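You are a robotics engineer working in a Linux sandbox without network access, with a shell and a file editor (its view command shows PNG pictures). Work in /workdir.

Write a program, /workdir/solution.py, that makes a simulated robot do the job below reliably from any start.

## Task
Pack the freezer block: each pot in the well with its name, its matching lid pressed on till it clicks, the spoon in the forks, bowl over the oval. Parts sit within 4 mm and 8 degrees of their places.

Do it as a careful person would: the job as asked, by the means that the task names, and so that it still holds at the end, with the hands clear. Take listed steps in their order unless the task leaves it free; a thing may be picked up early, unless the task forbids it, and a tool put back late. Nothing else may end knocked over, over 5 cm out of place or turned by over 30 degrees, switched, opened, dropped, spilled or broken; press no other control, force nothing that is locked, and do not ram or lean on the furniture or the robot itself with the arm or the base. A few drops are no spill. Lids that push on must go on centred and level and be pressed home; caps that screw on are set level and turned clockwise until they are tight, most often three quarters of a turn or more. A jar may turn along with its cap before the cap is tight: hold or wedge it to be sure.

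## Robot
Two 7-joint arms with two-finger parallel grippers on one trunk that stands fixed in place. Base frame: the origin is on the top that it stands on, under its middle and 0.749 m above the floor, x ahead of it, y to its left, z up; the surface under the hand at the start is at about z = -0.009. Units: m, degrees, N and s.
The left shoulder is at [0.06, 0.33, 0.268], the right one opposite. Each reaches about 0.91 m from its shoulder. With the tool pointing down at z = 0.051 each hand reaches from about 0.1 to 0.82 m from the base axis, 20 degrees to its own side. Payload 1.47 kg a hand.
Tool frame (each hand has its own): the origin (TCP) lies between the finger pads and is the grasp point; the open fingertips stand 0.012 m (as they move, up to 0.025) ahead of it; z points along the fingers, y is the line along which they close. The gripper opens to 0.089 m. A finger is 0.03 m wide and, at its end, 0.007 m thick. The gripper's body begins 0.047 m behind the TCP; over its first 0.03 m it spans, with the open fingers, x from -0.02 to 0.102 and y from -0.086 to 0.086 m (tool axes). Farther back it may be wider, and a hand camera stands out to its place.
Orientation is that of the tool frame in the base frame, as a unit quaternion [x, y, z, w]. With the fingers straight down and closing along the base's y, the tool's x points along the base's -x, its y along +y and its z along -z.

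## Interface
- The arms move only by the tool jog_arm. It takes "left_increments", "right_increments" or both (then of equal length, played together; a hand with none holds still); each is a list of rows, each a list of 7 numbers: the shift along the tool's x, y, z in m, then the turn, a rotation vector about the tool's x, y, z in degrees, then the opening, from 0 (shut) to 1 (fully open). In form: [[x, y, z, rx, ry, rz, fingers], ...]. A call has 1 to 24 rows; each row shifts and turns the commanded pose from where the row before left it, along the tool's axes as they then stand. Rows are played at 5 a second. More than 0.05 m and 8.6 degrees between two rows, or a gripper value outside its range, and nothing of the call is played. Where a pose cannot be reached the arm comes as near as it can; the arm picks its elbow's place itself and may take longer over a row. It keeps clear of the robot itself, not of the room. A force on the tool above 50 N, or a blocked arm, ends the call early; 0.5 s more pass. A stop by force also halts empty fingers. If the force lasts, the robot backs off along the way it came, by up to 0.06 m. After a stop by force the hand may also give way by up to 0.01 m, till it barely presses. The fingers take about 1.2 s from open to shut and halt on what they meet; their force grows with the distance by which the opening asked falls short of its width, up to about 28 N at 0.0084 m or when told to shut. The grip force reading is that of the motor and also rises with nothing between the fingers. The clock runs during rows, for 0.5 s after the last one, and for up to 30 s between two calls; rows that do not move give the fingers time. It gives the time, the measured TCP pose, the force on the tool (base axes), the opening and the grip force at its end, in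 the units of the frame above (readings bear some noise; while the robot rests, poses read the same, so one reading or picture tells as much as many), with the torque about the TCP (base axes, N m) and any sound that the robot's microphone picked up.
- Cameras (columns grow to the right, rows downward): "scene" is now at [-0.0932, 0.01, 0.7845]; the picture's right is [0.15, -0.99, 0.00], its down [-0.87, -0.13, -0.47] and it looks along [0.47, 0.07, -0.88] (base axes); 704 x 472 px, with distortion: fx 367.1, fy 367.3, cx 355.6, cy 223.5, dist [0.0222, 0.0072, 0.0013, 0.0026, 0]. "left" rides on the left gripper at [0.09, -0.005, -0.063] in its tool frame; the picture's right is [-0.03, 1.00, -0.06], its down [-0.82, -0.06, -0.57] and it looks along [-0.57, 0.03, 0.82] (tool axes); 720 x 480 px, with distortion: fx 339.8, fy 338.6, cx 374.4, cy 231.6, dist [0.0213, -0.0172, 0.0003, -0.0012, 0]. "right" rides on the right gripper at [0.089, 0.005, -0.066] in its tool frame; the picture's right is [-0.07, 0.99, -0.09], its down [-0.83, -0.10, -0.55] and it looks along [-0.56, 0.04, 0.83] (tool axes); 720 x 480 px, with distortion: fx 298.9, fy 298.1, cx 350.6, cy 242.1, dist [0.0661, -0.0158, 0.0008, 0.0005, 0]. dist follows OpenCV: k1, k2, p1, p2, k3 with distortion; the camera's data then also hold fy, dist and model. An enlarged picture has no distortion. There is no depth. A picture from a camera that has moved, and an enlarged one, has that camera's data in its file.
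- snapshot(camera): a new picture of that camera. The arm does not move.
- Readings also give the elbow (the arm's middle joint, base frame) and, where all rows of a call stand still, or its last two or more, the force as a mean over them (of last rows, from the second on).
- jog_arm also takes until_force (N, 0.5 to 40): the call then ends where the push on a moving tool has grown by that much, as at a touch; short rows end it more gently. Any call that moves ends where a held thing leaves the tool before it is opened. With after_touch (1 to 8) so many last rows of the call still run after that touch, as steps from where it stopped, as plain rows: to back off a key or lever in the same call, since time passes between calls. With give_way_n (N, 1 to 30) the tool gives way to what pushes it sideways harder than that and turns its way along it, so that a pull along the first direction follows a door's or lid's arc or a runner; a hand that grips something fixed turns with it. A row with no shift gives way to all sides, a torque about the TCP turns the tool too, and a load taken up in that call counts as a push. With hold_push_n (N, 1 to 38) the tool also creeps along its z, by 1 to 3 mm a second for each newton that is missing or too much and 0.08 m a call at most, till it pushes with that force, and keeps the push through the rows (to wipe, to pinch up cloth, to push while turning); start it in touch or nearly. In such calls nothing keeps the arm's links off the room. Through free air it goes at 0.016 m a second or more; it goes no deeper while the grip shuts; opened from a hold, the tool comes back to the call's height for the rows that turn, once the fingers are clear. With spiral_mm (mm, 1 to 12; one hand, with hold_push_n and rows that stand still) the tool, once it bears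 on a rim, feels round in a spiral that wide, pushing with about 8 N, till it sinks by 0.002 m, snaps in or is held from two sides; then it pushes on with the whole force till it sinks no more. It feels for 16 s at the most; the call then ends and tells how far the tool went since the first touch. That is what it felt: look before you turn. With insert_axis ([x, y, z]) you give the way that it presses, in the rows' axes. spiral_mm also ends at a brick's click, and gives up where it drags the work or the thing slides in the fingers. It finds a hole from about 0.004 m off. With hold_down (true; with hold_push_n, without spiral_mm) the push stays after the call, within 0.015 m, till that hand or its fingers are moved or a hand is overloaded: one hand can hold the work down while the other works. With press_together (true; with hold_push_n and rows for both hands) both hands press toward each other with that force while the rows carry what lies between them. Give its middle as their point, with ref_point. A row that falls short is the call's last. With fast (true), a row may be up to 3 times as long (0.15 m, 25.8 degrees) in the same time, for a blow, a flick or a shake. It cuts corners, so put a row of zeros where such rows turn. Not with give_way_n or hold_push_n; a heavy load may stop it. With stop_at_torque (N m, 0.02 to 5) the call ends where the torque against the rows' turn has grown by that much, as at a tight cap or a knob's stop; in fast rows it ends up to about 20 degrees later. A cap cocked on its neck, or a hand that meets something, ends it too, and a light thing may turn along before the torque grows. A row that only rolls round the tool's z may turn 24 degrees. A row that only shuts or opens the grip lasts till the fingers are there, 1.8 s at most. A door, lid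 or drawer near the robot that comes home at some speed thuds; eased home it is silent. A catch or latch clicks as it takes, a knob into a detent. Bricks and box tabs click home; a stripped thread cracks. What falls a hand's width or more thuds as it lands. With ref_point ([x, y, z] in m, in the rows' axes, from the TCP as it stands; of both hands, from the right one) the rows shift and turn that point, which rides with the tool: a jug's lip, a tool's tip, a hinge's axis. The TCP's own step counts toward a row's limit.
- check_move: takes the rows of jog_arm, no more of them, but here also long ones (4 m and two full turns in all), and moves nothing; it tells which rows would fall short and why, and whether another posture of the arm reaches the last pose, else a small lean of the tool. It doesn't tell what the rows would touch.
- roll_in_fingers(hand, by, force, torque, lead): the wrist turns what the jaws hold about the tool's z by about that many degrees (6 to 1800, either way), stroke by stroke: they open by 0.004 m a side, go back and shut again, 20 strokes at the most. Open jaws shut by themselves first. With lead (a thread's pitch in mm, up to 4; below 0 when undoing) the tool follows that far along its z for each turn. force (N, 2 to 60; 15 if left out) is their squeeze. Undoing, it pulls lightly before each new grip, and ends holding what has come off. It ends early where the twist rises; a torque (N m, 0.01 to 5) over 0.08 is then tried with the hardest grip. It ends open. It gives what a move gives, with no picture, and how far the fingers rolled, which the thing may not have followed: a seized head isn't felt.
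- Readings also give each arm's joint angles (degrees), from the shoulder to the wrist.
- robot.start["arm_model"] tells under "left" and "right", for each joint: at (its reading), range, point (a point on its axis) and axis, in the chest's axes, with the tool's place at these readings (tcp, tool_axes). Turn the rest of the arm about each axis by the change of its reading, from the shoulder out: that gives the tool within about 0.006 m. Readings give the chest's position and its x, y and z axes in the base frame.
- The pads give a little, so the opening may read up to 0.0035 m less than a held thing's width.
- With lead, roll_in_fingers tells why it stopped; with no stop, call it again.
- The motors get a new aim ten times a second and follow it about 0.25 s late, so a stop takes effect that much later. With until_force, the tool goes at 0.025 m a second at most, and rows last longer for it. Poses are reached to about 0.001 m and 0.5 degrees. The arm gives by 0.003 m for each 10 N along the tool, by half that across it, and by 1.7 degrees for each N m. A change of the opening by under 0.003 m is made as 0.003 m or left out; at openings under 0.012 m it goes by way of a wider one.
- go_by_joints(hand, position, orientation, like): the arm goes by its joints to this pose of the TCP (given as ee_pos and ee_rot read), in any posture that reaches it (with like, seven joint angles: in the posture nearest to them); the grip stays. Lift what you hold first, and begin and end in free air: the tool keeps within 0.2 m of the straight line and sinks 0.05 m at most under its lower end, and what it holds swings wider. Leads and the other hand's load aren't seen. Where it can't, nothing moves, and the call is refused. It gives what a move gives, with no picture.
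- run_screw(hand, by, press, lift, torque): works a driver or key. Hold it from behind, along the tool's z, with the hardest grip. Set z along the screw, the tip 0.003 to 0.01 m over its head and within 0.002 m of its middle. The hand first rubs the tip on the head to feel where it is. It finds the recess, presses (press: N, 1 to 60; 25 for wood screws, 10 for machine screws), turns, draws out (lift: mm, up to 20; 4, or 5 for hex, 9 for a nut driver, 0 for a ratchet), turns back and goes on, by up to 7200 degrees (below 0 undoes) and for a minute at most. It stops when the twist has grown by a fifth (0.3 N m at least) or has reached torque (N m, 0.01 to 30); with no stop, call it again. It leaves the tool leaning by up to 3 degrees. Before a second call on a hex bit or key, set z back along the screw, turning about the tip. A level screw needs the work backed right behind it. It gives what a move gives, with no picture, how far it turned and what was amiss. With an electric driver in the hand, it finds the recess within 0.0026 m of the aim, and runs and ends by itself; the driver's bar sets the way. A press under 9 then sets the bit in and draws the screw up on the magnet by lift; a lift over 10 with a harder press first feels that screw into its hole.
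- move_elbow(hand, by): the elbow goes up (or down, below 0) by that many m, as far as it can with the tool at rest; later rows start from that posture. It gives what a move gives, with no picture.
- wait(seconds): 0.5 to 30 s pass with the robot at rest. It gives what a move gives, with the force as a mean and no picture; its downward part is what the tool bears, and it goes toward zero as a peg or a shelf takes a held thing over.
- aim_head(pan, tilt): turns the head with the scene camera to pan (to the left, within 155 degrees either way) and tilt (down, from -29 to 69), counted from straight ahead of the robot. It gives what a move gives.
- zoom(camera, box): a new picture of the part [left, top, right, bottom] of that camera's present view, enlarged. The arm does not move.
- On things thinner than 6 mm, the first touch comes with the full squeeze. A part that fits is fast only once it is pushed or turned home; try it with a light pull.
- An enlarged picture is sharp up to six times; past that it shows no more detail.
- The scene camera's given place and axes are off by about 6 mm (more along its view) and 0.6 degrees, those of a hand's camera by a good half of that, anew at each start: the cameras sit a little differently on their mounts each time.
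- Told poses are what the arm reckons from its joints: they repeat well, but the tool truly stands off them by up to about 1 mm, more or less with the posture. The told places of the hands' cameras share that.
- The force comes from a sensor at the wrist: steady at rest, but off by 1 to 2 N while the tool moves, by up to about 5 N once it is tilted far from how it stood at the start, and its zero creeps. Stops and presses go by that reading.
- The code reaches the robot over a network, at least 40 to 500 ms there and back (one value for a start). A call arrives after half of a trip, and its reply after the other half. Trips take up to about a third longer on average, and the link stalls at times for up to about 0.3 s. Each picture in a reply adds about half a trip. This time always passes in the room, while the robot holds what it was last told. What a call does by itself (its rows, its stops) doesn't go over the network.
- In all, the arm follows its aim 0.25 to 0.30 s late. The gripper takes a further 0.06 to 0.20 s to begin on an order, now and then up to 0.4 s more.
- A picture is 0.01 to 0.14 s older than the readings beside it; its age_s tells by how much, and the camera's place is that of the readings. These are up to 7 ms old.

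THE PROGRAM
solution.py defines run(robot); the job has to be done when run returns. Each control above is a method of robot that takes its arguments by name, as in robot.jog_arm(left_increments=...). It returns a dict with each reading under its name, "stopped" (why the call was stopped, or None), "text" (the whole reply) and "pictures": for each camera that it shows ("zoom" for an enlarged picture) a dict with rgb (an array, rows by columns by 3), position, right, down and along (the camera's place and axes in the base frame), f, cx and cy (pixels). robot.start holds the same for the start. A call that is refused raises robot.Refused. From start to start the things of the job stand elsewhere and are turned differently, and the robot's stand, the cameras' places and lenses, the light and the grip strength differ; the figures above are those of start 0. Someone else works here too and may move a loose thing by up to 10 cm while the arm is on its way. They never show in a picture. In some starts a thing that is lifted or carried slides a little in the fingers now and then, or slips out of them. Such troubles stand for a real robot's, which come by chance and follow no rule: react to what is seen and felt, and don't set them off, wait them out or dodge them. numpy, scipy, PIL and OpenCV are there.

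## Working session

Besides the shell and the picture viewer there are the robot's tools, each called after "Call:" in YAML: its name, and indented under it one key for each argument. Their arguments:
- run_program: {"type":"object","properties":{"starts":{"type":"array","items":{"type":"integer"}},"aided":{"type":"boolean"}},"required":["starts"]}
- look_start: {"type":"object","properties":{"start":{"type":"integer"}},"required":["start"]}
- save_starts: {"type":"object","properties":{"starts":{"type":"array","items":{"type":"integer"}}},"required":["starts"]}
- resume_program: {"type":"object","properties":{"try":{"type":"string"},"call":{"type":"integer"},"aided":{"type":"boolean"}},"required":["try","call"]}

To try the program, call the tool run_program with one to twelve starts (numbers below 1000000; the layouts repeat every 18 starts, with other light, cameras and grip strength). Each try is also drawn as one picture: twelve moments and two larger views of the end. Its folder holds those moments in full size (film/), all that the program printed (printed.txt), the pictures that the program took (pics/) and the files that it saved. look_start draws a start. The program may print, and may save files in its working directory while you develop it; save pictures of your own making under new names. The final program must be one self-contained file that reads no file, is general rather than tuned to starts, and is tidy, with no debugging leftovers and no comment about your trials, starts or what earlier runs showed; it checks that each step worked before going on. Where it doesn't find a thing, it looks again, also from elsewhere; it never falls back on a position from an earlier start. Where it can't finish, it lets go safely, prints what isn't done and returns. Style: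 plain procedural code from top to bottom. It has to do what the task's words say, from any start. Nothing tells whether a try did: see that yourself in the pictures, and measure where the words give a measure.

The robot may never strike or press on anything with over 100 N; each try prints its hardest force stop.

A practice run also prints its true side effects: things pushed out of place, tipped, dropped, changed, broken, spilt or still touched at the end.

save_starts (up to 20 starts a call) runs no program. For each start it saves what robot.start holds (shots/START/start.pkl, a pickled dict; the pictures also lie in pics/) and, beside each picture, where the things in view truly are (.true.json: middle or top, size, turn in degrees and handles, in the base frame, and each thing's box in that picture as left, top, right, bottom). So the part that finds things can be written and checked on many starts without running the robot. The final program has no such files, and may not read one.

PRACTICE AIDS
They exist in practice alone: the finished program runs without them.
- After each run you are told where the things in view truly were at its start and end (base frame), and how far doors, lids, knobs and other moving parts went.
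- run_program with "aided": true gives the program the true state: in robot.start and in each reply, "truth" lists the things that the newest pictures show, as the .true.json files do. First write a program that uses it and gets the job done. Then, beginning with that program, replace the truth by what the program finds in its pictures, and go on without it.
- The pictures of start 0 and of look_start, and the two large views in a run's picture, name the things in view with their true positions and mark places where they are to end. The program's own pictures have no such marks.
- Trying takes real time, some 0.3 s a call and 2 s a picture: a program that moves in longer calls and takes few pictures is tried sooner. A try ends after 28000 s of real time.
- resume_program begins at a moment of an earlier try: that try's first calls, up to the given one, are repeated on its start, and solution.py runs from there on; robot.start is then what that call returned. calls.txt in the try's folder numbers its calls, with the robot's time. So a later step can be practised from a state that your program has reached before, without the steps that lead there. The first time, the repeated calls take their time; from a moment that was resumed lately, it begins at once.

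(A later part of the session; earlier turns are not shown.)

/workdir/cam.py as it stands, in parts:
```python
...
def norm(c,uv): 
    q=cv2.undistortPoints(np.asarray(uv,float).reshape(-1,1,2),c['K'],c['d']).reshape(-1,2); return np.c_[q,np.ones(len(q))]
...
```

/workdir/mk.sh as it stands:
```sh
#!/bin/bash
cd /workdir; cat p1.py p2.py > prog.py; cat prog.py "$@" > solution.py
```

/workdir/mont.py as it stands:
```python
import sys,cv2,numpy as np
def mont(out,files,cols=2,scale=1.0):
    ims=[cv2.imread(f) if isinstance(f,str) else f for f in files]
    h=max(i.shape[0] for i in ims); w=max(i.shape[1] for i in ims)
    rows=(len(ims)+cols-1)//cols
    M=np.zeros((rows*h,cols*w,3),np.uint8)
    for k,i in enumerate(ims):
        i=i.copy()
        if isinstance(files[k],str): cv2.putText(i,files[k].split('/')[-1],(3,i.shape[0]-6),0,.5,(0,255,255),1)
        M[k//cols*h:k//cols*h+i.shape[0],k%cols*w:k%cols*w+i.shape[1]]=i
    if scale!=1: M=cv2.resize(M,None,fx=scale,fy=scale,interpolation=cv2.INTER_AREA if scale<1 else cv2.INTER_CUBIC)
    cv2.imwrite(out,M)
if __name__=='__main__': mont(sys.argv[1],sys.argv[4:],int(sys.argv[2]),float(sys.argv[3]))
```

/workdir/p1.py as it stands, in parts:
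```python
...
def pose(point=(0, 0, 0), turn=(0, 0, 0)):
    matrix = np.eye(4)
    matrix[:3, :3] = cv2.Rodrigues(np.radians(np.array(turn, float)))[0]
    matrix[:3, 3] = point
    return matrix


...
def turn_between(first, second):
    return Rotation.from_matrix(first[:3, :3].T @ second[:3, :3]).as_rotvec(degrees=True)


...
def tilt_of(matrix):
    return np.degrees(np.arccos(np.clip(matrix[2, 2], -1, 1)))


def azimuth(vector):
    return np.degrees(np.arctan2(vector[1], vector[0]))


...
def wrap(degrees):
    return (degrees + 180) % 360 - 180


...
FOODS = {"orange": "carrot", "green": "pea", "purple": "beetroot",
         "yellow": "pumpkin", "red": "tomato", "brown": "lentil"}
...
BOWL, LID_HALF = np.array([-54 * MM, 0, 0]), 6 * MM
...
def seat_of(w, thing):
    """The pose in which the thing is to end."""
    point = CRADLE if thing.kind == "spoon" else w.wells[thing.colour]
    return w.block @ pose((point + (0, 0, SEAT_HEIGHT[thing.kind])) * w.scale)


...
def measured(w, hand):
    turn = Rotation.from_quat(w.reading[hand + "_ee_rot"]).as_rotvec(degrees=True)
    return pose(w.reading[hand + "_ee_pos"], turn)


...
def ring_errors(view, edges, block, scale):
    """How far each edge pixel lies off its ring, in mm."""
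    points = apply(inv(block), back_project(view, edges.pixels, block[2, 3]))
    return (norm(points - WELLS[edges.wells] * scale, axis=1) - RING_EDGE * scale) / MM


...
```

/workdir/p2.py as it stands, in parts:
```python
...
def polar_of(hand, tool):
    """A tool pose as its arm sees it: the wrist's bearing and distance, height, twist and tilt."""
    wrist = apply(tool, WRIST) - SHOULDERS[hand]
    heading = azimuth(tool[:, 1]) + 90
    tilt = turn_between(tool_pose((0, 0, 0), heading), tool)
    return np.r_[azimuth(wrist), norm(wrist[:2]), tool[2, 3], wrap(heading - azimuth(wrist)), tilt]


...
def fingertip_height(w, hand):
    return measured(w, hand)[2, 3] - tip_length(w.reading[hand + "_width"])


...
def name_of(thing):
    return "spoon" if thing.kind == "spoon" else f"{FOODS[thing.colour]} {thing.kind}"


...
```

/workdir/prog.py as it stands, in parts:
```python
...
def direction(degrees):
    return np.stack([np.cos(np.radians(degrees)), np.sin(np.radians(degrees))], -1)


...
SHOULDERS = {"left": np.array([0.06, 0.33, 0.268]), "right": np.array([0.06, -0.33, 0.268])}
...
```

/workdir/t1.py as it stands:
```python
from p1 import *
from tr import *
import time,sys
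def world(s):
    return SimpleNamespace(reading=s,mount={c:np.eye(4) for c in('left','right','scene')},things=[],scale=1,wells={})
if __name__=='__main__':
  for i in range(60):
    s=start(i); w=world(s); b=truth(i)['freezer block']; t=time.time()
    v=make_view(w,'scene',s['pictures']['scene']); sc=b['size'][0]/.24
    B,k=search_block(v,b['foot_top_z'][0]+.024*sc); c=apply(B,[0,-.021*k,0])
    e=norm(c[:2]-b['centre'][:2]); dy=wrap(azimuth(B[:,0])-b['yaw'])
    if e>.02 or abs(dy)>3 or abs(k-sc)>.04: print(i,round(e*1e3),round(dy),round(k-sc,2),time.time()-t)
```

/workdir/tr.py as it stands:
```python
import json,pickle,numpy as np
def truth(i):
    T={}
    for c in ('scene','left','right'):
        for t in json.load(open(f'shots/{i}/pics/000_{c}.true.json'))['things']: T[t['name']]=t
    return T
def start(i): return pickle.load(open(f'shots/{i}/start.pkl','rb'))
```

View /workdir/v/b.png

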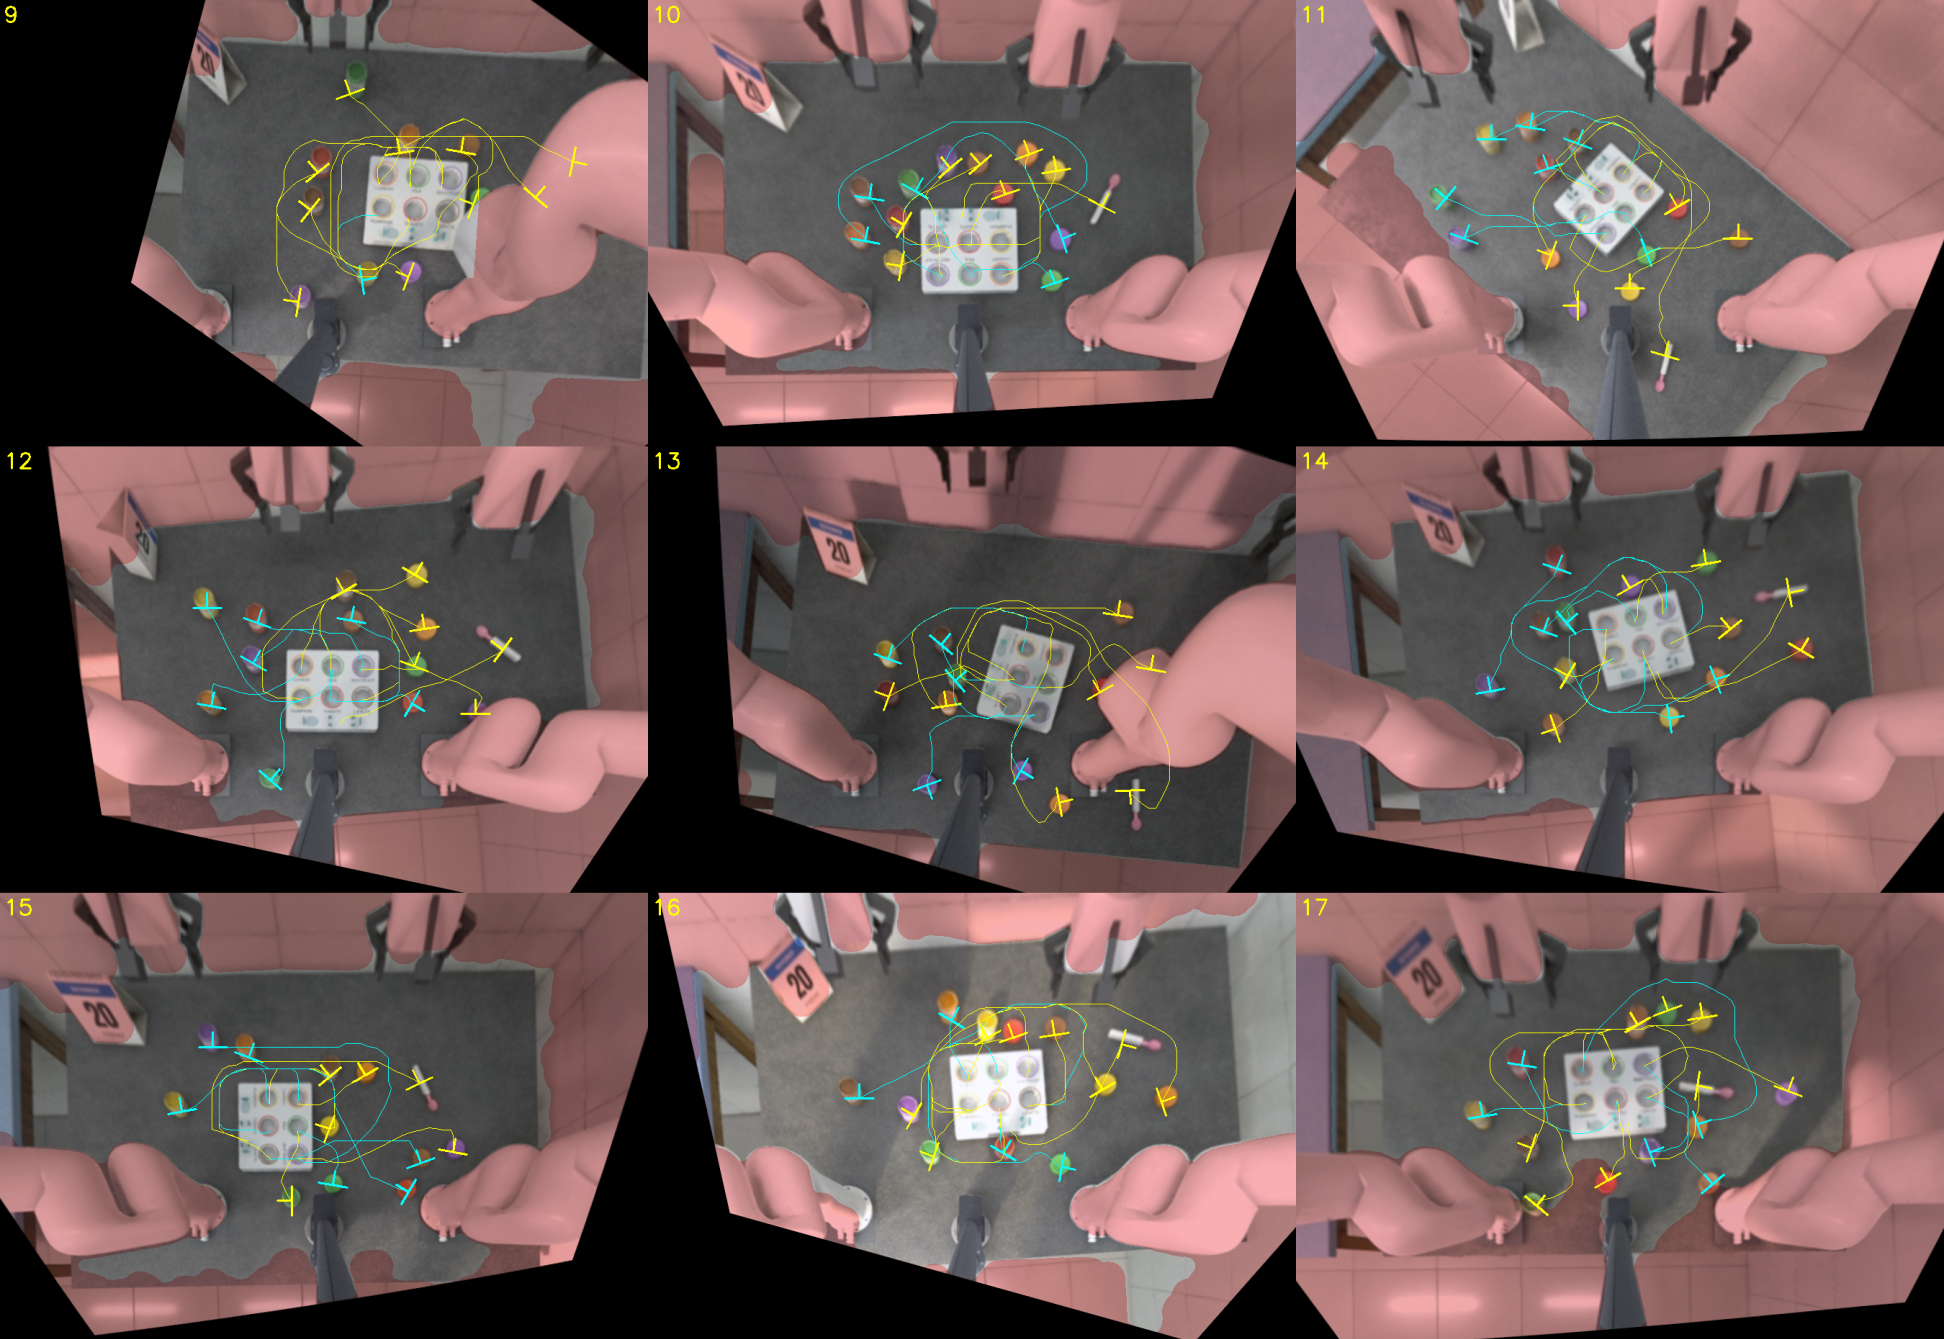

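```bash
cd /workdir && df -h . | tail -1; cat > dev.py <<'E'


# ---- development harness
import pickle as _pk, time as _time, traceback as _tb
_LOG=[]; _T={}; _OUT=[]; _N=[0]; _W=[None]
def _say(*a): _OUT.append('%d %.0fs '%(_N[0],_W[0].reading['time_s'])+' '.join(str(x) for x in a))
def _tname(t): return 'weaning spoon' if t.kind=='spoon' else FOODS[t.colour]+' pot' if t.kind=='pot' else t.colour+' pot lid'
def _mm(v): return np.round(np.array(v)*1e3,1).tolist()
def _where(t):
    if t.pose is None: return name_of(t)+' ?'
    s='%s %s tilt %.1f'%(name_of(t),_mm(t.pose[:3,3]),tilt_of(t.pose))+(' TUMBLED' if t.tumbled else '')
    T=_T.get(_tname(t))
    if T: s+=' err %s truetilt %s'%(_mm(t.pose[:3,3]-T['centre']),T['tilt'])+(' yawerr %.1f'%wrap(azimuth(t.pose[:,0])-T['yaw']) if t.kind=='spoon' else '')
    return s
def _hand(w,h):
    r=w.reading; return '%s %s w%.1f F%s J%s'%(h,_mm(r[h+'_ee_pos']),1e3*r[h+'_width'],r[h+'_contact_force'],np.round(r[h+'_joint angles']).astype(int).tolist())
def _after(name,f):
    g=globals()[name]
    def wrapped(*a,**k):
        r=g(*a,**k); f(r,*a,**k); return r
    globals()[name]=wrapped
def _call(r,w,name,**k):
    _W[0]=w; _N[0]+=1
    for t in r.get('truth') or []: _T[t['name']]=t
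    _LOG.append((name,k,{a:({c:{x:y for x,y in p.items() if x!='rgb'} for c,p in b.items()} if a=='pictures' else b) for a,b in r.items()}))
    if r.get('heard'): _say('   HEARD',r['heard'])
    if r.get('stopped') and 'as much as' not in r['stopped']: _say('   STOP',r['stopped'][:220])
    if name=='check_move' and 'fall short' in r['text']: _say('   short',r['text'][r['text'].index('fall short'):][:170].replace('\n',' '))
    if name=='jog_arm' and 'out of reach' in r['text']: _say('   OUT OF REACH')
_after('call',_call)
_FIT=[0]
_after('fit_pose',lambda r,*a,**k:_FIT.__setitem__(0,round(float(r[1]),2)))
_after('move',lambda r,w,h,g,step=0,**k:(k or not r) and _say('   move',r,{a:b for a,b in k.items() if a!='insert_axis'},_hand(w,h),'off',_mm((measured(w,h)-g[-1])[:3,3])))
_after('adjust_cameras',lambda r,w,s:_say('adjust',r,''.join(v.camera[0] for v,_ in s),np.round([np.median(abs(ring_errors(*x,w.block,w.scale))) for x in s],2).tolist(),_mm(w.block[:3,3]),round(w.scale,4),'table',_mm(w.table),_T.get('freezer block',{}).get('foot_top_z'),{c:_mm(m[:3,3]) for c,m in w.mount.items()}))
_after('sight_things',lambda r,w,v,k:r and _say('  sight',v.camera,[(s.kind,np.round(s.pose[:2,3],2).tolist(),round(float(s.misfit),2),round(np.angle(s.tint,deg=True)),round(float(abs(s.tint)),2)) for s in r]))
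_after('survey',lambda r,w,v:not isinstance(v,list) and [_say(' survey',_where(t)) for t in w.things if not t.packed])
_after('plan_pick',lambda r,w,t:_say('PLAN',name_of(t),r and (r[0],np.round(polar_of(*r[:2]),2).tolist())))
_after('track',lambda r,w,h,t:_say('  track',_where(t),_FIT[0]))
_after('pick',lambda r,w,h,t,g:_say('  pick',r,_hand(w,h)))
_after('held_pose',lambda r,w,h,t,held,v:_say('  held',_mm(r[:3,3]),'change',_mm((r-held)[:3,3]),np.round(norm(turn_between(r,held)),1),_where(t),_FIT[0]))
_after('follow_block',lambda r,w,v:_say('  block',r,_mm(w.block[:3,3]),round(azimuth(w.block[:,0]),2)))
_after('insert',lambda r,w,h,t,held:_say('  insert',r,'off seat',_mm((measured(w,h)@held-seat_of(w,t))[:3,3])))
_after('inspect',lambda r,w,t:_say('  INSPECT',r,_where(t),_FIT[0]))
_after('touch_top',lambda r,w,t:_say('  touch',r,r and _mm(fingertip_height(w,r)-t.pose[2,3]-LID_HALF*w.scale)))
_after('press_lid',lambda r,w,t:_say('  press',r,w.clicked))
_after('looks_seated',lambda r,w,t,v:_say('  looks',r,_mm((t.pose-seat_of(w,t))[:3,3]),_where(t),_FIT[0]))
_after('pack',lambda r,w,t:_say('PACKED' if r else 'FAILED',_where(t)))
_run=run
def run(robot):
    try: _run(robot)
    except Exception: _OUT.append(_tb.format_exc()); print(_tb.format_exc()[-900:])
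    finally:
        open('log.txt','w').write('\n'.join(_OUT)+'\n')
        _pk.dump(({a:b for a,b in robot.start.items() if a!='pictures'},_LOG),open('log.pkl','wb'))
E
./mk.sh dev.py
```

```text
/dev/vda        252G  1.9G   80G   3% /
```

Call:
run_program:
  starts: [18]
  aided: true

```text
start 18: the program ran to its end; ended at 1178 s after 887 calls; force stops 0; side effects: pressed on next wallx- with the arm or base; picture: runs/014_start18/film.png
truly, at the start (base frame, m): freezer block middle [0.314, 0.151, 0.01], turned -89.0 degrees; carrot pot middle [0.552, 0.25, 0.014], turned -111.0 degrees; pea pot middle [0.47, 0.12, 0.014], turned -115.0 degrees; beetroot pot middle [0.423, 0.397, 0.014], turned 172.0 degrees; pumpkin pot middle [0.085, 0.18, 0.014], turned 24.0 degrees; lentil pot middle [0.606, 0.313, 0.014], turned 15.0 degrees; weaning spoon middle [0.262, -0.243, -0.002], turned 0.0 degrees; orange pot lid middle [0.112, 0.005, -0.003], turned -178.0 degrees; green pot lid middle [0.381, -0.1, -0.003], turned -21.0 degrees; purple pot lid middle [0.492, -0.196, -0.003], turned -132.0 degrees; yellow pot lid middle [0.25, -0.329, -0.003], turned -137.0 degrees; red pot lid middle [0.327, -0.356, -0.003], turned -17.0 degrees; brown pot lid middle [0.118, -0.186, -0.003], turned 172.0 degrees; desk calendar middle [0.671, 0.569, 0.056], turned -40.0 degrees
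truly, at the end (base frame, m): freezer block middle [0.313, 0.151, 0.01], turned -89.0 degrees; carrot pot middle [0.376, 0.232, 0.022], turned -169.0 degrees; pea pot middle [0.377, 0.15, 0.022], turned -110.0 degrees; beetroot pot middle [0.378, 0.07, 0.022], turned 103.0 degrees; pumpkin pot middle [0.293, 0.232, 0.022], turned 67.0 degrees; tomato pot middle [0.294, 0.15, 0.022], turned -39.0 degrees; lentil pot middle [0.294, 0.069, 0.022], turned -24.0 degrees; weaning spoon middle [0.229, 0.149, 0.022], turned -90.0 degrees; orange pot lid middle [0.376, 0.232, 0.046], turned 141.0 degrees; green pot lid middle [0.377, 0.15, 0.046], turned -22.0 degrees; purple pot lid middle [0.378, 0.07, 0.046], turned -102.0 degrees; yellow pot lid middle [0.293, 0.232, 0.046], turned 152.0 degrees; red pot lid middle [0.327, -0.356, -0.003], turned -17.0 degrees; brown pot lid middle [0.294, 0.069, 0.046], turned 82.0 degrees
Not done: tomato lid, spoon
```

```bash
cd /workdir; wc runs/014_start18/log.txt; head -75 runs/014_start18/log.txt | cut -c1-420; grep -n "PACKED\|FAILED\|STOP\|OUT" runs/014_start18/log.txt | cut -c1-200 | head -40
```

```text
  630 15126 84657 runs/014_start18/log.txt
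22 44s    STOP stopped in row 15 (right hand): the arm was blocked (forearm on something outside); the commanded pose is now the measured one
22 44s    move False {} right [436.6, -155.3, 393.3] w88.8 F[-0.6, -0.1, 0.4] J[-76, 44, 126, 108, -31, 89, -22] off [82.9, 281.6, -206.7]
26 52s    STOP stopped in row 3 (right hand): the arm was blocked (forearm on something outside); the commanded pose is now the measured one
26 52s    move False {} right [434.0, -153.4, 397.1] w88.8 F[-0.3, 0.1, 0.1] J[-81, 40, 128, 108, -26, 87, -25] off [80.3, 283.5, -202.9]
30 58s    STOP stopped in row 3 (right hand): the arm was blocked (forearm on something outside); the commanded pose is now the measured one
30 58s    move False {} right [433.1, -158.0, 402.2] w88.8 F[-0.4, 0.0, 0.0] J[-82, 40, 129, 108, -26, 87, -23] off [79.4, 278.9, -197.8]
34 63s    STOP stopped in row 3 (right hand): the arm was blocked (forearm on something outside); the commanded pose is now the measured one
34 63s    move False {} right [431.7, -158.9, 405.5] w88.8 F[-0.6, -0.1, 0.0] J[-82, 40, 130, 108, -26, 88, -22] off [78.0, 278.0, -194.5]
38 69s    STOP stopped in row 3 (right hand): the arm was blocked (forearm on something outside); the commanded pose is now the measured one
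38 69s    move False {} right [429.2, -158.5, 410.3] w88.8 F[-0.2, -0.3, 0.0] J[-83, 40, 130, 108, -26, 88, -21] off [75.5, 278.4, -189.7]
41 72s adjust True srrrrrlllll [0.09, 0.13, 0.12, 0.13, 0.13, 0.17, 0.12, 0.11, 0.12, 0.11, 0.12] [335.5, 151.8, 15.2] 1.0151 table -9.1 [-0.009, 0.028] {'scene': [-0.2, 0.7, -2.2], 'left': [-1.1, 2.2, 4.2], 'right': [3.2, -1.2, 1.3]}
43 79s    STOP stopped in row 3 (right hand): the arm was blocked (forearm on something outside); the commanded pose is now the measured one
43 79s    move False {} right [427.2, -159.1, 415.3] w88.8 F[-0.5, -0.1, 0.3] J[-89, 37, 133, 108, -22, 86, -23] off [73.5, 277.8, -184.7]
63 79s   sight scene [('pot', [0.09, 0.18], 0.07, 47, 0.27), ('lid', [0.25, -0.33], 0.06, 46, 0.3), ('lid', [0.12, -0.19], 0.03, 20, 0.21), ('lid', [0.33, -0.36], 0.04, 1, 0.38), ('lid', [0.38, -0.1], 0.04, 112, 0.23), ('lid', [0.12, 0.0], 0.25, 23, 0.32), ('lid', [0.49, -0.2], 0.06, -88, 0.17), ('pot', [0.28, 0.52], 0.05, 7, 0.32), ('pot', [0.55, 0.25], 0.06, 29, 0.29), ('pot', [0.47, 0.12], 0.06, 117, 0.17), ('pot'
64 93s    STOP stopped in row 4 (right hand): the arm was blocked (forearm on something outside); the commanded pose is now the measured one
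64 93s    move False {} right [423.3, -174.6, 438.5] w88.8 F[-0.3, -0.3, 0.2] J[-99, 34, 139, 107, -19, 87, -20] off [69.6, 262.3, -161.5]
67 95s   sight left [('lid', [0.63, 0.78], 0.32, 6, 0.11), ('lid', [0.07, 0.9], 0.32, 6, 0.12), ('lid', [0.12, 0.83], 0.41, 5, 0.1), ('lid', [0.11, 0.01], 0.07, 24, 0.3), ('lid', [0.07, 0.9], 0.3, 6, 0.12), ('lid', [0.09, 0.86], 0.38, 6, 0.11)]
67 95s  survey carrot pot [551.5, 250.8, 14.2] tilt 0.0 err [-0.5, 0.8, 0.2] truetilt 0
67 95s  survey pea pot [470.6, 120.3, 14.2] tilt 0.0 err [0.6, 0.3, 0.2] truetilt 0
67 95s  survey beetroot pot [422.5, 397.4, 14.2] tilt 0.0 err [-0.5, 0.4, 0.2] truetilt 0
67 95s  survey pumpkin pot [86.0, 180.5, 14.2] tilt 0.0 err [1.0, 0.5, 0.2] truetilt 0
67 95s  survey tomato pot [283.4, 522.9, 14.2] tilt 0.0 err [-0.6, -0.1, 0.2] truetilt 0
67 95s  survey lentil pot [605.6, 313.6, 14.2] tilt 0.0 err [-0.4, 0.6, 0.2] truetilt 0
67 95s  survey carrot lid [111.7, 5.3, -3.0] tilt 0.0 err [-0.3, 0.3, -0.0] truetilt 0
67 95s  survey pea lid [381.9, -99.5, -3.0] tilt 0.0 err [0.9, 0.5, -0.0] truetilt 0
67 95s  survey beetroot lid [493.0, -195.6, -3.0] tilt 0.0 err [1.0, 0.4, -0.0] truetilt 0
67 95s  survey pumpkin lid [251.6, -329.3, -3.0] tilt 0.0 err [1.6, -0.3, -0.0] truetilt 0
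67 95s  survey tomato lid [328.4, -356.0, -3.0] tilt 0.0 err [1.4, -0.0, -0.0] truetilt 0
67 95s  survey lentil lid [118.9, -186.1, -3.0] tilt 0.0 err [0.9, -0.1, -0.0] truetilt 0
67 95s  survey spoon [263.2, -242.9, -2.0] tilt 0.0 err [1.2, 0.1, -0.0] truetilt 0 yawerr 0.3
68 100s    STOP stopped in row 4 (right hand): the arm was blocked (forearm on something outside); the commanded pose is now the measured one
68 100s    move False {} right [424.1, -192.1, 451.8] w88.8 F[-0.2, -0.1, -0.1] J[-101, 35, 141, 106, -20, 88, -15] off [70.4, 244.8, -148.2]
69 100s PLAN pea pot ('left', [-27.06, 0.46, 0.04, -2.94, 0.0, -0.0, 0.0])
70 102s    STOP stopped in row 3 (right hand): the arm was blocked; the commanded pose is now the measured one
70 102s    move False {} right [422.3, -195.0, 456.8] w88.8 F[-0.2, -0.4, -0.3] J[-108, 33, 145, 106, -17, 88, -17] off [68.6, 241.9, -143.2]
73 107s   track pea pot [470.5, 119.9, 14.2] tilt 0.0 err [0.5, -0.1, 0.2] truetilt 0 0.07
75 109s   track pea pot [470.3, 119.5, 14.2] tilt 0.0 err [0.3, -0.5, 0.2] truetilt 0 0.07
76 113s    move True {'until_force': 6} left [470.6, 120.1, 43.4] w62.8 F[0.1, -0.2, 0.2] J[12, 17, 15, 130, -8, 34, 3] off [0.3, 0.6, 0.7]
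77 115s   pick True left [470.5, 120.0, 43.5] w50.4 F[0.2, -0.2, 0.4] J[12, 17, 15, 130, -8, 34, 3]
78 115s   held [0.4, 0.2, 29.3] change [0.2, -0.4, -0.0] 1.2 pea pot [470.8, 119.7, 14.2] tilt 1.2 err [-0.2, -0.3, 0.2] truetilt 0 0.06
85 115s   sight scene [('lid', [-0.01, 0.89], 0.33, 7, 0.16), ('lid', [-0.02, 0.84], 0.43, 8, 0.18), ('lid', [0.1, 0.89], 0.45, 6, 0.14), ('lid', [0.32, 0.87], 0.46, 4, 0.16), ('lid', [0.24, 0.88], 0.45, 4, 0.16), ('lid', [0.35, 0.87], 0.44, 4, 0.16)]
88 122s   held [-0.4, -0.2, 30.3] change [-0.9, -0.4, 1.0] 0.8 pea pot [376.3, 152.9, 51.7] tilt 1.1 err [-0.7, 0.9, -1.3] truetilt 1 0.05
88 122s   block True [335.5, 151.4, 15.2] -88.96
89 124s    move True {'until_force': 8} left [377.4, 151.6, 72.7] w50.4 F[-0.2, -0.2, -0.5] J[11, -3, 18, 149, 2, 34, 4] off [-0.3, 0.0, -0.1]
90 128s    move False {'until_force': 9, 'give_way_n': 2} left [377.2, 151.8, 51.7] w50.4 F[-0.8, 0.0, 0.6] J[11, 1, 18, 150, -1, 30, 6] off [-0.4, 0.2, 3.1]
90 128s   insert True off seat [-0.5, 0.2, -0.9]
93 131s   looks True [0.2, -1.6, -1.2] pea pot [377.3, 150.5, 21.2] tilt 5.3 err [0.3, -1.5, -0.8] truetilt 0 0.05
93 131s PACKED pea pot [377.1, 152.1, 22.3] tilt 0.0 err [0.1, 0.1, 0.3] truetilt 0
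94 134s    STOP stopped in row 4 (right hand): the arm was blocked (forearm on something outside); the commanded pose is now the measured one
94 134s    move False {} right [422.4, -220.2, 474.3] w88.8 F[-0.3, -0.6, 0.0] J[-110, 34, 146, 104, -19, 90, -11] off [68.7, 216.7, -125.7]
95 134s PLAN tomato pot ('left', [40.8, 0.3, 0.04, -30.8, 0.0, 0.0, 0.0])
96 137s    STOP stopped in row 3 (right hand): the arm was blocked (forearm on something outside); the commanded pose is now the measured one
96 137s    move False {} right [421.3, -223.8, 477.7] w88.8 F[-0.3, -0.6, -0.1] J[-115, 33, 148, 104, -17, 90, -11] off [67.6, 213.1, -122.3]
99 141s   track tomato pot [284.4, 522.4, 14.2] tilt 0.0 err [0.4, -0.6, 0.2] truetilt 0 0.06
101 143s   track tomato pot [284.2, 522.9, 14.2] tilt 0.0 err [0.2, -0.1, 0.2] truetilt 0 0.05
102 147s    move True {'until_force': 6} left [284.5, 523.1, 43.3] w62.0 F[0.0, -0.1, -0.2] J[-20, -10, -22, 164, -9, 26, -24] off [0.3, 0.2, 0.6]
103 148s   pick True left [284.6, 523.1, 43.5] w50.4 F[0.1, -0.5, 0.6] J[-20, -10, -22, 164, -9, 26, -24]
104 148s   held [-0.5, 0.4, 29.5] change [-0.0, 0.1, 0.2] 1.3 tomato pot [284.2, 522.8, 14.0] tilt 1.3 err [0.2, -0.2, -0.0] truetilt 0 0.02
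111 148s   sight scene [('lid', [-0.01, 0.89], 0.34, 6, 0.16), ('lid', [-0.02, 0.84], 0.43, 7, 0.18), ('lid', [0.62, 0.81], 0.39, 3, 0.13), ('lid', [0.09, 0.89], 0.45, 5, 0.15), ('lid', [0.12, 0.89], 0.44, 3, 0.13), ('lid', [0.6, 0.78], 0.32, 3, 0.13)]
114 159s   held [-1.2, 0.0, 30.3] change [-0.7, -0.3, 0.8] 1.5 tomato pot [294.6, 150.8, 52.4] tilt 1.4 err [-1.4, 0.8, -0.6] truetilt 1 0.05
114 159s   block True [335.6, 151.6, 15.2] -89.04
115 161s    move True {'until_force': 8} left [294.2, 150.7, 73.3] w50.4 F[-0.2, -0.1, -0.8] J[25, -17, 14, 164, 7, 33, -3] off [-0.6, 0.5, 0.4]
116 164s    move False {'until_force': 9, 'give_way_n': 2} left [295.0, 150.9, 51.7] w50.4 F[-0.1, 0.2, 0.3] J[24, -12, 14, 164, 6, 28, -2] off [0.4, 0.5, 3.0]
116 164s   insert True off seat [0.1, 0.6, -1.0]
119 167s   looks True [-0.2, 0.4, -2.3] tomato pot [293.8, 151.3, 20.1] tilt 1.2 err [-1.2, 0.3, -1.9] truetilt 0 0.05
119 167s PACKED tomato pot [294.0, 150.9, 22.3] tilt 0.0 err [-1.0, -0.1, 0.3] truetilt 0
120 171s    STOP stopped in row 4 (right hand): the arm was blocked (forearm on something outside); the commanded pose is now the measured one
120 171s    move False {} right [421.1, -244.8, 490.4] w88.8 F[-0.5, -1.0, -0.2] J[-121, 33, 151, 103, -16, 90, -9] off [67.4, 192.1, -109.6]
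121 171s PLAN carrot pot ('left', [-9.15, 0.5, 0.04, 9.15, 0.0, 0.0, 0.0])
122 173s    STOP stopped in row 4 (right hand): the arm was blocked (forearm on something outside); the commanded pose is now the measured one
122 173s    move False {} right [417.5, -280.9, 511.1] w88.8 F[-0.3, -0.8, 0.8] J[-124, 35, 152, 100, -18, 93, -2] off [63.8, 156.0, -88.9]
125 176s   track carrot pot [552.2, 249.9, 14.2] tilt 0.0 err [0.2, -0.1, 0.2] truetilt 0 0.04
127 179s   track carrot pot [551.9, 249.9, 14.2] tilt 0.0 err [-0.1, -0.1, 0.2] truetilt 0 0.03
128 182s    move True {'until_force': 6} left [552.1, 249.4, 42.2] w62.4 F[-0.1, 0.0, -0.1] J[8, 22, 2, 122, -1, 36, 10] off [0.2, -0.5, -0.5]
129 184s   pick True left [552.2, 249.4, 42.6] w50.4 F[0.2, 0.0, 0.2] J[8, 22, 2, 122, -1, 36, 10]
1:22 44s    STOP stopped in row 15 (right hand): the arm was blocked (forearm on something outside); the commanded pose is now the measured one
3:26 52s    STOP stopped in row 3 (right hand): the arm was blocked (forearm on something outside); the commanded pose is now the measured one
5:30 58s    STOP stopped in row 3 (right hand): the arm was blocked (forearm on something outside); the commanded pose is now the measured one
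7:34 63s    STOP stopped in row 3 (right hand): the arm was blocked (forearm on something outside); the commanded pose is now the measured one
9:38 69s    STOP stopped in row 3 (right hand): the arm was blocked (forearm on something outside); the commanded pose is now the measured one
12:43 79s    STOP stopped in row 3 (right hand): the arm was blocked (forearm on something outside); the commanded pose is now the measured one
15:64 93s    STOP stopped in row 4 (right hand): the arm was blocked (forearm on something outside); the commanded pose is now the measured one
31:68 100s    STOP stopped in row 4 (right hand): the arm was blocked (forearm on something outside); the commanded pose is now the measured one
34:70 102s    STOP stopped in row 3 (right hand): the arm was blocked; the commanded pose is now the measured one
48:93 131s PACKED pea pot [377.1, 152.1, 22.3] tilt 0.0 err [0.1, 0.1, 0.3] truetilt 0
49:94 134s    STOP stopped in row 4 (right hand): the arm was blocked (forearm on something outside); the commanded pose is now the measured one
52:96 137s    STOP stopped in row 3 (right hand): the arm was blocked (forearm on something outside); the commanded pose is now the measured one
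66:119 167s PACKED tomato pot [294.0, 150.9, 22.3] tilt 0.0 err [-1.0, -0.1, 0.3] truetilt 0
67:120 171s    STOP stopped in row 4 (right hand): the arm was blocked (forearm on something outside); the commanded pose is now the measured one
70:122 173s    STOP stopped in row 4 (right hand): the arm was blocked (forearm on something outside); the commanded pose is now the measured one
84:147 203s PACKED carrot pot [376.1, 233.2, 22.3] tilt 0.0 err [0.1, 0.2, 0.3] truetilt 0
85:148 206s    STOP stopped in row 3 (right hand): the arm was blocked; the commanded pose is now the measured one
88:150 208s    STOP stopped in row 4 (right hand): the arm was blocked (forearm on something outside); the commanded pose is now the measured one
102:172 239s PACKED beetroot pot [378.2, 70.6, 22.3] tilt 0.0 err [0.2, 0.6, 0.3] truetilt 0
116:197 283s    STOP stopped in row 5 (left hand): it sank and bears again, or is held from two sides; the commanded pose is now the measured one
121:201 287s PACKED pumpkin pot [292.8, 232.1, 22.3] tilt 0.0 err [-0.2, -1.9, 0.3] truetilt 0
133:225 326s    STOP stopped in row 5 (left hand): it sank and bears again, or is held from two sides; the commanded pose is now the measured one
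138:229 330s PACKED lentil pot [294.9, 69.7, 22.3] tilt 0.0 err [0.9, 0.7, 0.3] truetilt 0
156:266 377s PACKED pea lid [376.4, 151.3, 45.9] tilt 0.0 err [-0.6, 1.3, -0.1] truetilt 0
158:270 385s    STOP stopped in row 3 (right hand): the arm was blocked (forearm on something outside); the commanded pose is now the measured one
162:273 389s    STOP stopped in row 3 (right hand): the arm was blocked (forearm on something outside); the commanded pose is now the measured one
166:276 392s    STOP stopped in row 3 (right hand): the arm was blocked (forearm on something outside); the commanded pose is now the measured one
170:279 396s    STOP stopped in row 3 (right hand): the arm was blocked (forearm on something outside); the commanded pose is now the measured one
174:282 400s    STOP stopped in row 3 (right hand): the arm was blocked (forearm on something outside); the commanded pose is now the measured one
178:285 403s    STOP stopped in row 4 (right hand): the arm was blocked (forearm on something outside); the commanded pose is now the measured one
182:288 406s    STOP stopped in row 3 (right hand): the arm was blocked (forearm on something outside); the commanded pose is now the measured one
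186:291 410s    STOP stopped in row 4 (right hand): the arm was blocked (forearm on something outside); the commanded pose is now the measured one
190:294 414s    STOP stopped in row 3 (right hand): the arm was blocked (forearm on something outside); the commanded pose is now the measured one
194:297 418s    STOP stopped in row 3 (right hand): the arm was blocked (forearm on something outside); the commanded pose is now the measured one
198:300 422s    STOP stopped in row 4 (right hand): the arm was blocked (forearm on something outside); the commanded pose is now the measured one
202:303 426s    STOP stopped in row 6 (right hand): the arm was blocked (forearm on something outside); the commanded pose is now the measured one
205:303 426s FAILED tomato lid [328.4, -356.0, -3.0] tilt 0.0 err [1.4, -0.0, -0.0] truetilt 0
206:304 430s    STOP stopped in row 4 (right hand): the arm was blocked (forearm on something outside); the commanded pose is now the measured one
209:306 432s    STOP stopped in row 4 (right hand): the arm was blocked; the commanded pose is now the measured one
227:340 481s PACKED carrot lid [375.8, 232.4, 45.9] tilt 0.0 err [-0.2, 0.4, -0.1] truetilt 0
```

```bash
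cd /workdir && cat > el.py <<'E'
from prog import *
import pickle,sys
def swivel(h,r):
    t=pose(r[h+'_ee_pos'],Rotation.from_quat(r[h+'_ee_rot']).as_rotvec(degrees=True)); p=polar_of(h,t); e=np.array(r[h+'_elbow'])-SHOULDERS[h]
    return p,e[:2]@direction(p[0]),e[:2]@direction(p[0]+90)
if __name__=='__main__':
  S,L=pickle.load(open(sys.argv[1]+'/log.pkl','rb')); h=sys.argv[2]
  for n,(name,k,r) in enumerate([('start',{h+'_increments':[]},S)]+L):
    if (h+'_increments' in k or k.get('hand')==h) and name!='check_move' and int(sys.argv[3])<=n<int(sys.argv[4]):
        p,a,b=swivel(h,r); print(n,name[:4],r['time_s'],len(k.get(h+'_increments',[])),'polar %.0f %.2f %.2f tw %.0f lean %.0f'%(*p[:4],p[5]),np.round(r[h+'_joint angles']).astype(int).tolist(),'elbow',np.round(r[h+'_elbow'],2),'side %.2f'%b)
E
python3 el.py runs/014_start18 right 0 27; python3 el.py runs/014_start18 left 0 160 | awk 'NR<12 || NR%3==0'; grep -n "lathe\|wall" /dev/null; python3 mont.py v/a.png 2 1 runs/014_start18/film/0[0-3]*
```

```text
0 star 0.0 0 polar 34 0.48 0.28 tw 146 lean -0 [28, 0, 6, 109, 0, 71, -146] elbow [ 0.1  -0.3   0.56] side -0.00
2 jog_ 11.2 24 polar -12 0.26 0.55 tw 22 lean 19 [-8, -29, -2, 94, 5, 96, -19] elbow [-0.03 -0.32  0.55] side -0.01
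3 jog_ 13.2 6 polar -20 0.22 0.60 tw -1 lean 22 [-17, -29, -1, 86, -1, 101, 2] elbow [-0.03 -0.3   0.55] side -0.00
7 jog_ 21.1 24 polar 56 0.52 0.22 tw -103 lean 2 [6, 18, 55, 105, -18, 66, 115] elbow [ 0.17 -0.28  0.54] side -0.06
8 jog_ 22.7 4 polar 62 0.55 0.18 tw -112 lean 0 [19, 27, 52, 100, -23, 64, 127] elbow [ 0.2  -0.24  0.52] side -0.08
11 jog_ 26.6 11 polar 80 0.47 0.17 tw -75 lean 25 [18, 11, 61, 123, -44, 53, 101] elbow [ 0.12 -0.26  0.55] side -0.05
14 jog_ 30.7 12 polar 60 0.58 0.22 tw 0 lean -15 [12, 39, 68, 86, -31, 93, 22] elbow [ 0.25 -0.24  0.48] side -0.12
17 jog_ 34.8 12 polar 40 0.46 0.17 tw 75 lean 25 [-35, 57, 91, 123, -46, 53, -38] elbow [ 0.29 -0.43  0.43] side -0.22
20 jog_ 38.7 11 polar 58 0.55 0.18 tw 112 lean -0 [-1, 54, 84, 97, -54, 81, -79] elbow [ 0.3  -0.28  0.44] side -0.18
22 jog_ 43.8 24 polar 19 0.38 0.39 tw 56 lean 12 [-76, 44, 126, 108, -31, 89, -22] elbow [ 0.15 -0.5   0.5 ] side -0.19
26 jog_ 52.5 15 polar 20 0.38 0.40 tw 55 lean 12 [-81, 40, 128, 108, -26, 87, -25] elbow [ 0.13 -0.49  0.51] side -0.17
0 star 0.0 0 polar 11 0.42 0.29 tw 169 lean 0 [-67, -18, 50, 118, 14, 74, 157] elbow [0.08 0.26 0.56] side -0.07
1 jog_ 5.5 24 polar 20 0.22 0.60 tw -0 lean 22 [-27, -29, 3, 86, 3, 101, -3] elbow [-0.03  0.28  0.55] side -0.01
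24 jog_ 49.8 24 polar -31 0.34 0.18 tw -113 lean 0 [24, -23, 7, 147, 3, 56, -116] elbow [-0.    0.35  0.56] side -0.01
28 jog_ 55.9 11 polar 2 0.27 0.17 tw -91 lean 25 [12, -36, -9, 162, 24, 54, -99] elbow [-0.07  0.37  0.54] side 0.04
32 jog_ 61.4 12 polar -34 0.43 0.22 tw -0 lean -15 [4, -9, 28, 125, 4, 78, -4] elbow [0.06 0.31 0.56] side -0.02
36 jog_ 66.8 12 polar -70 0.27 0.17 tw 91 lean 25 [15, -55, 52, 162, 20, 53, 64] elbow [-0.16  0.35  0.46] side -0.21
40 jog_ 72.1 11 polar -37 0.34 0.18 tw 113 lean -0 [-14, -34, 47, 146, 28, 62, 90] elbow [-0.06  0.26  0.53] side -0.13
42 jog_ 77.1 17 polar 20 0.22 0.60 tw -0 lean 22 [-12, -30, -4, 87, -3, 100, 3] elbow [-0.04  0.31  0.55] side 0.02
66 jog_ 95.2 4 polar 20 0.22 0.60 tw -0 lean 22 [-12, -29, -4, 86, -3, 101, 3] elbow [-0.04  0.31  0.55] side 0.02
72 jog_ 107.0 19 polar -27 0.46 0.15 tw -3 lean 0 [10, 4, 17, 126, -1, 50, -2] elbow [0.13 0.3  0.56] side 0.01
74 jog_ 109.1 4 polar -27 0.46 0.09 tw -3 lean -0 [11, 10, 17, 129, -5, 41, 1] elbow [0.16 0.3  0.55] side 0.01
76 jog_ 112.8 12 polar -27 0.46 0.04 tw -3 lean -0 [12, 17, 15, 130, -8, 34, 3] elbow [0.19 0.29 0.53] side 0.02
89 jog_ 124.3 2 polar -29 0.37 0.07 tw 5 lean -1 [11, -3, 18, 149, 2, 34, 4] elbow [0.09 0.31 0.56] side -0.01
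92 jog_ 131.3 4 polar -29 0.37 0.11 tw 5 lean -1 [12, -9, 18, 147, 4, 42, 2] elbow [0.06 0.31 0.56] side -0.01
102 jog_ 146.6 12 polar 41 0.30 0.04 tw -31 lean 0 [-20, -10, -22, 164, -9, 26, -24] elbow [0.05 0.35 0.57] side 0.02
115 jog_ 160.8 2 polar -37 0.29 0.07 tw 2 lean 0 [25, -17, 14, 164, 7, 33, -3] elbow [0.02 0.34 0.56] side -0.02
118 jog_ 167.4 4 polar -37 0.29 0.11 tw 2 lean 0 [26, -24, 13, 161, 8, 43, -3] elbow [-0.01  0.35  0.56] side -0.03
128 jog_ 182.3 12 polar -9 0.50 0.04 tw 10 lean 0 [8, 22, 2, 122, -1, 36, 10] elbow [0.22 0.31 0.52] side 0.00
143 jog_ 196.0 2 polar -17 0.33 0.07 tw -41 lean -0 [8, -9, 9, 156, 2, 33, -43] elbow [0.06 0.32 0.57] side -0.01
146 jog_ 202.8 4 polar -17 0.33 0.11 tw -41 lean -0 [9, -16, 9, 154, 3, 42, -44] elbow [0.03 0.33 0.56] side -0.01
156 jog_ 217.5 12 polar 10 0.37 0.04 tw -0 lean -0 [-12, 3, 1, 150, -1, 28, 0] elbow [0.13 0.34 0.56] side -0.00
```

View /workdir/v/a.png

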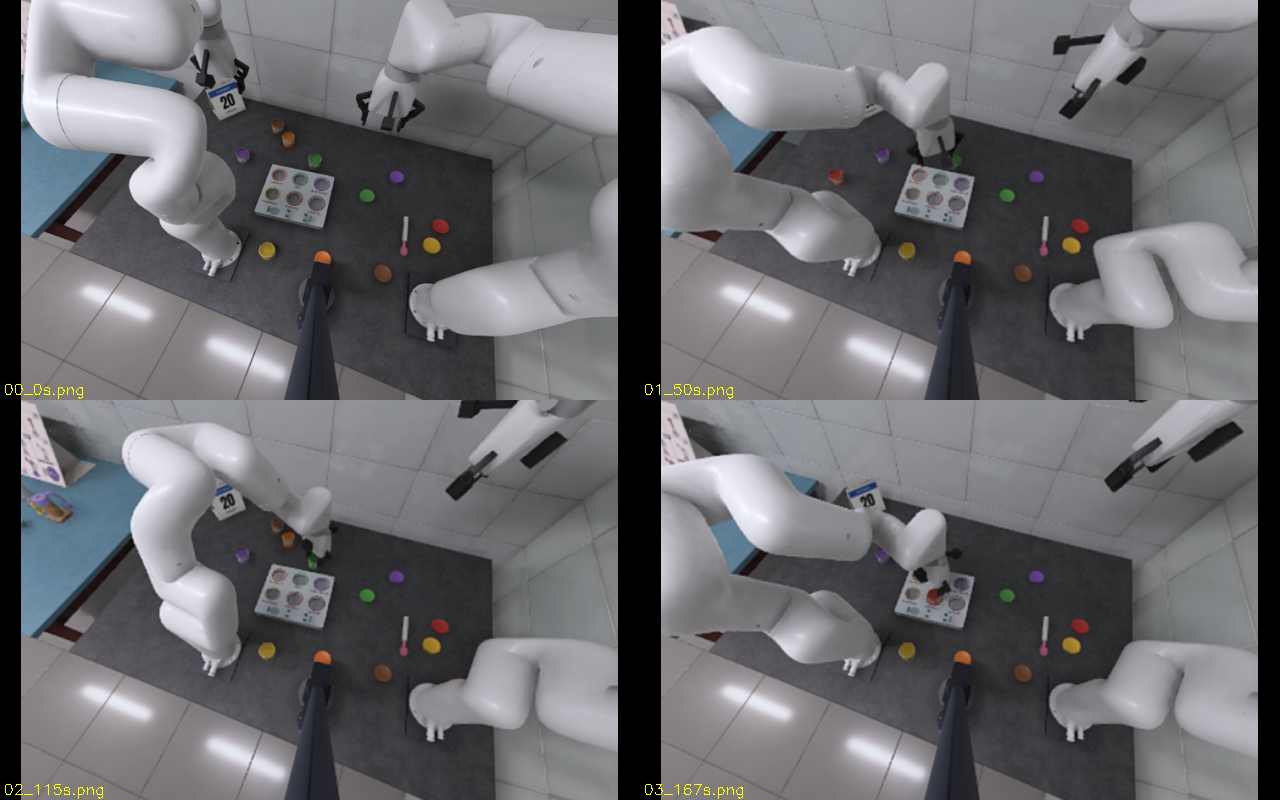

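```bash
cd /workdir && cat > rp.py <<'E'
import pickle,glob,cv2,numpy as np,re,os
def load(d):
    S,L=pickle.load(open(d+'/log.pkl','rb'))
    fs=sorted([f for f in glob.glob(d+'/pics/*.png') if not os.path.basename(f).startswith('000_')],key=lambda f:int(os.path.basename(f).split('_')[0]))
    ps=[p for _,_,r in L for p in (r.get('pictures') or {}).values()]
    if len(fs)!=len(ps): print('pictures',len(fs),len(ps))
    for f,p in zip(fs,ps): p['file']=f
    return S,L
def rgb(p): return dict(p,rgb=cv2.imread(p['file'])[...,::-1].copy())
E
python3 - <<'E'
from rp import *
from prog import *
from t1 import world
from mont import mont
S,L=load('runs/014_start18')
fs=[]
for n,(name,k,r) in enumerate(L):
    if name=='snapshot' and k['camera']=='right':
        p=r['pictures']['right']
        if p['along'][1]<-.2 or p['position'][2]>.5: print(n+1,p['position'],p['along'],p.get('file'))
E
python3 mont.py v/a.png 2 1.2 shots/0/pics/000_scene.png shots/0/pics/000_right.png shots/18/pics/000_right.png shots/36/pics/000_right.png
```

```text
15 [0.3677 0.206  0.2652] [-0.3205 -0.6747 -0.665 ] runs/014_start18/pics/019_right.png
366 [ 0.5756 -0.1654  0.2172] [-0.4993 -0.2461 -0.8307] runs/014_start18/pics/407_right.png
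368 [ 0.5744 -0.1663  0.1243] [-0.4994 -0.246  -0.8308] runs/014_start18/pics/409_right.png
371 [ 0.5749 -0.1657  0.0833] [-0.4957 -0.2447 -0.8333] runs/014_start18/pics/413_right.png
381 [0.4328 0.1351 0.1519] [-0.3051 -0.4512 -0.8387] runs/014_start18/pics/423_right.png
531 [0.2609 0.2458 0.2263] [-0.1608 -0.644  -0.748 ] runs/014_start18/pics/578_right.png
549 [0.2737 0.2466 0.2265] [-0.1783 -0.6413 -0.7463] runs/014_start18/pics/596_right.png
```

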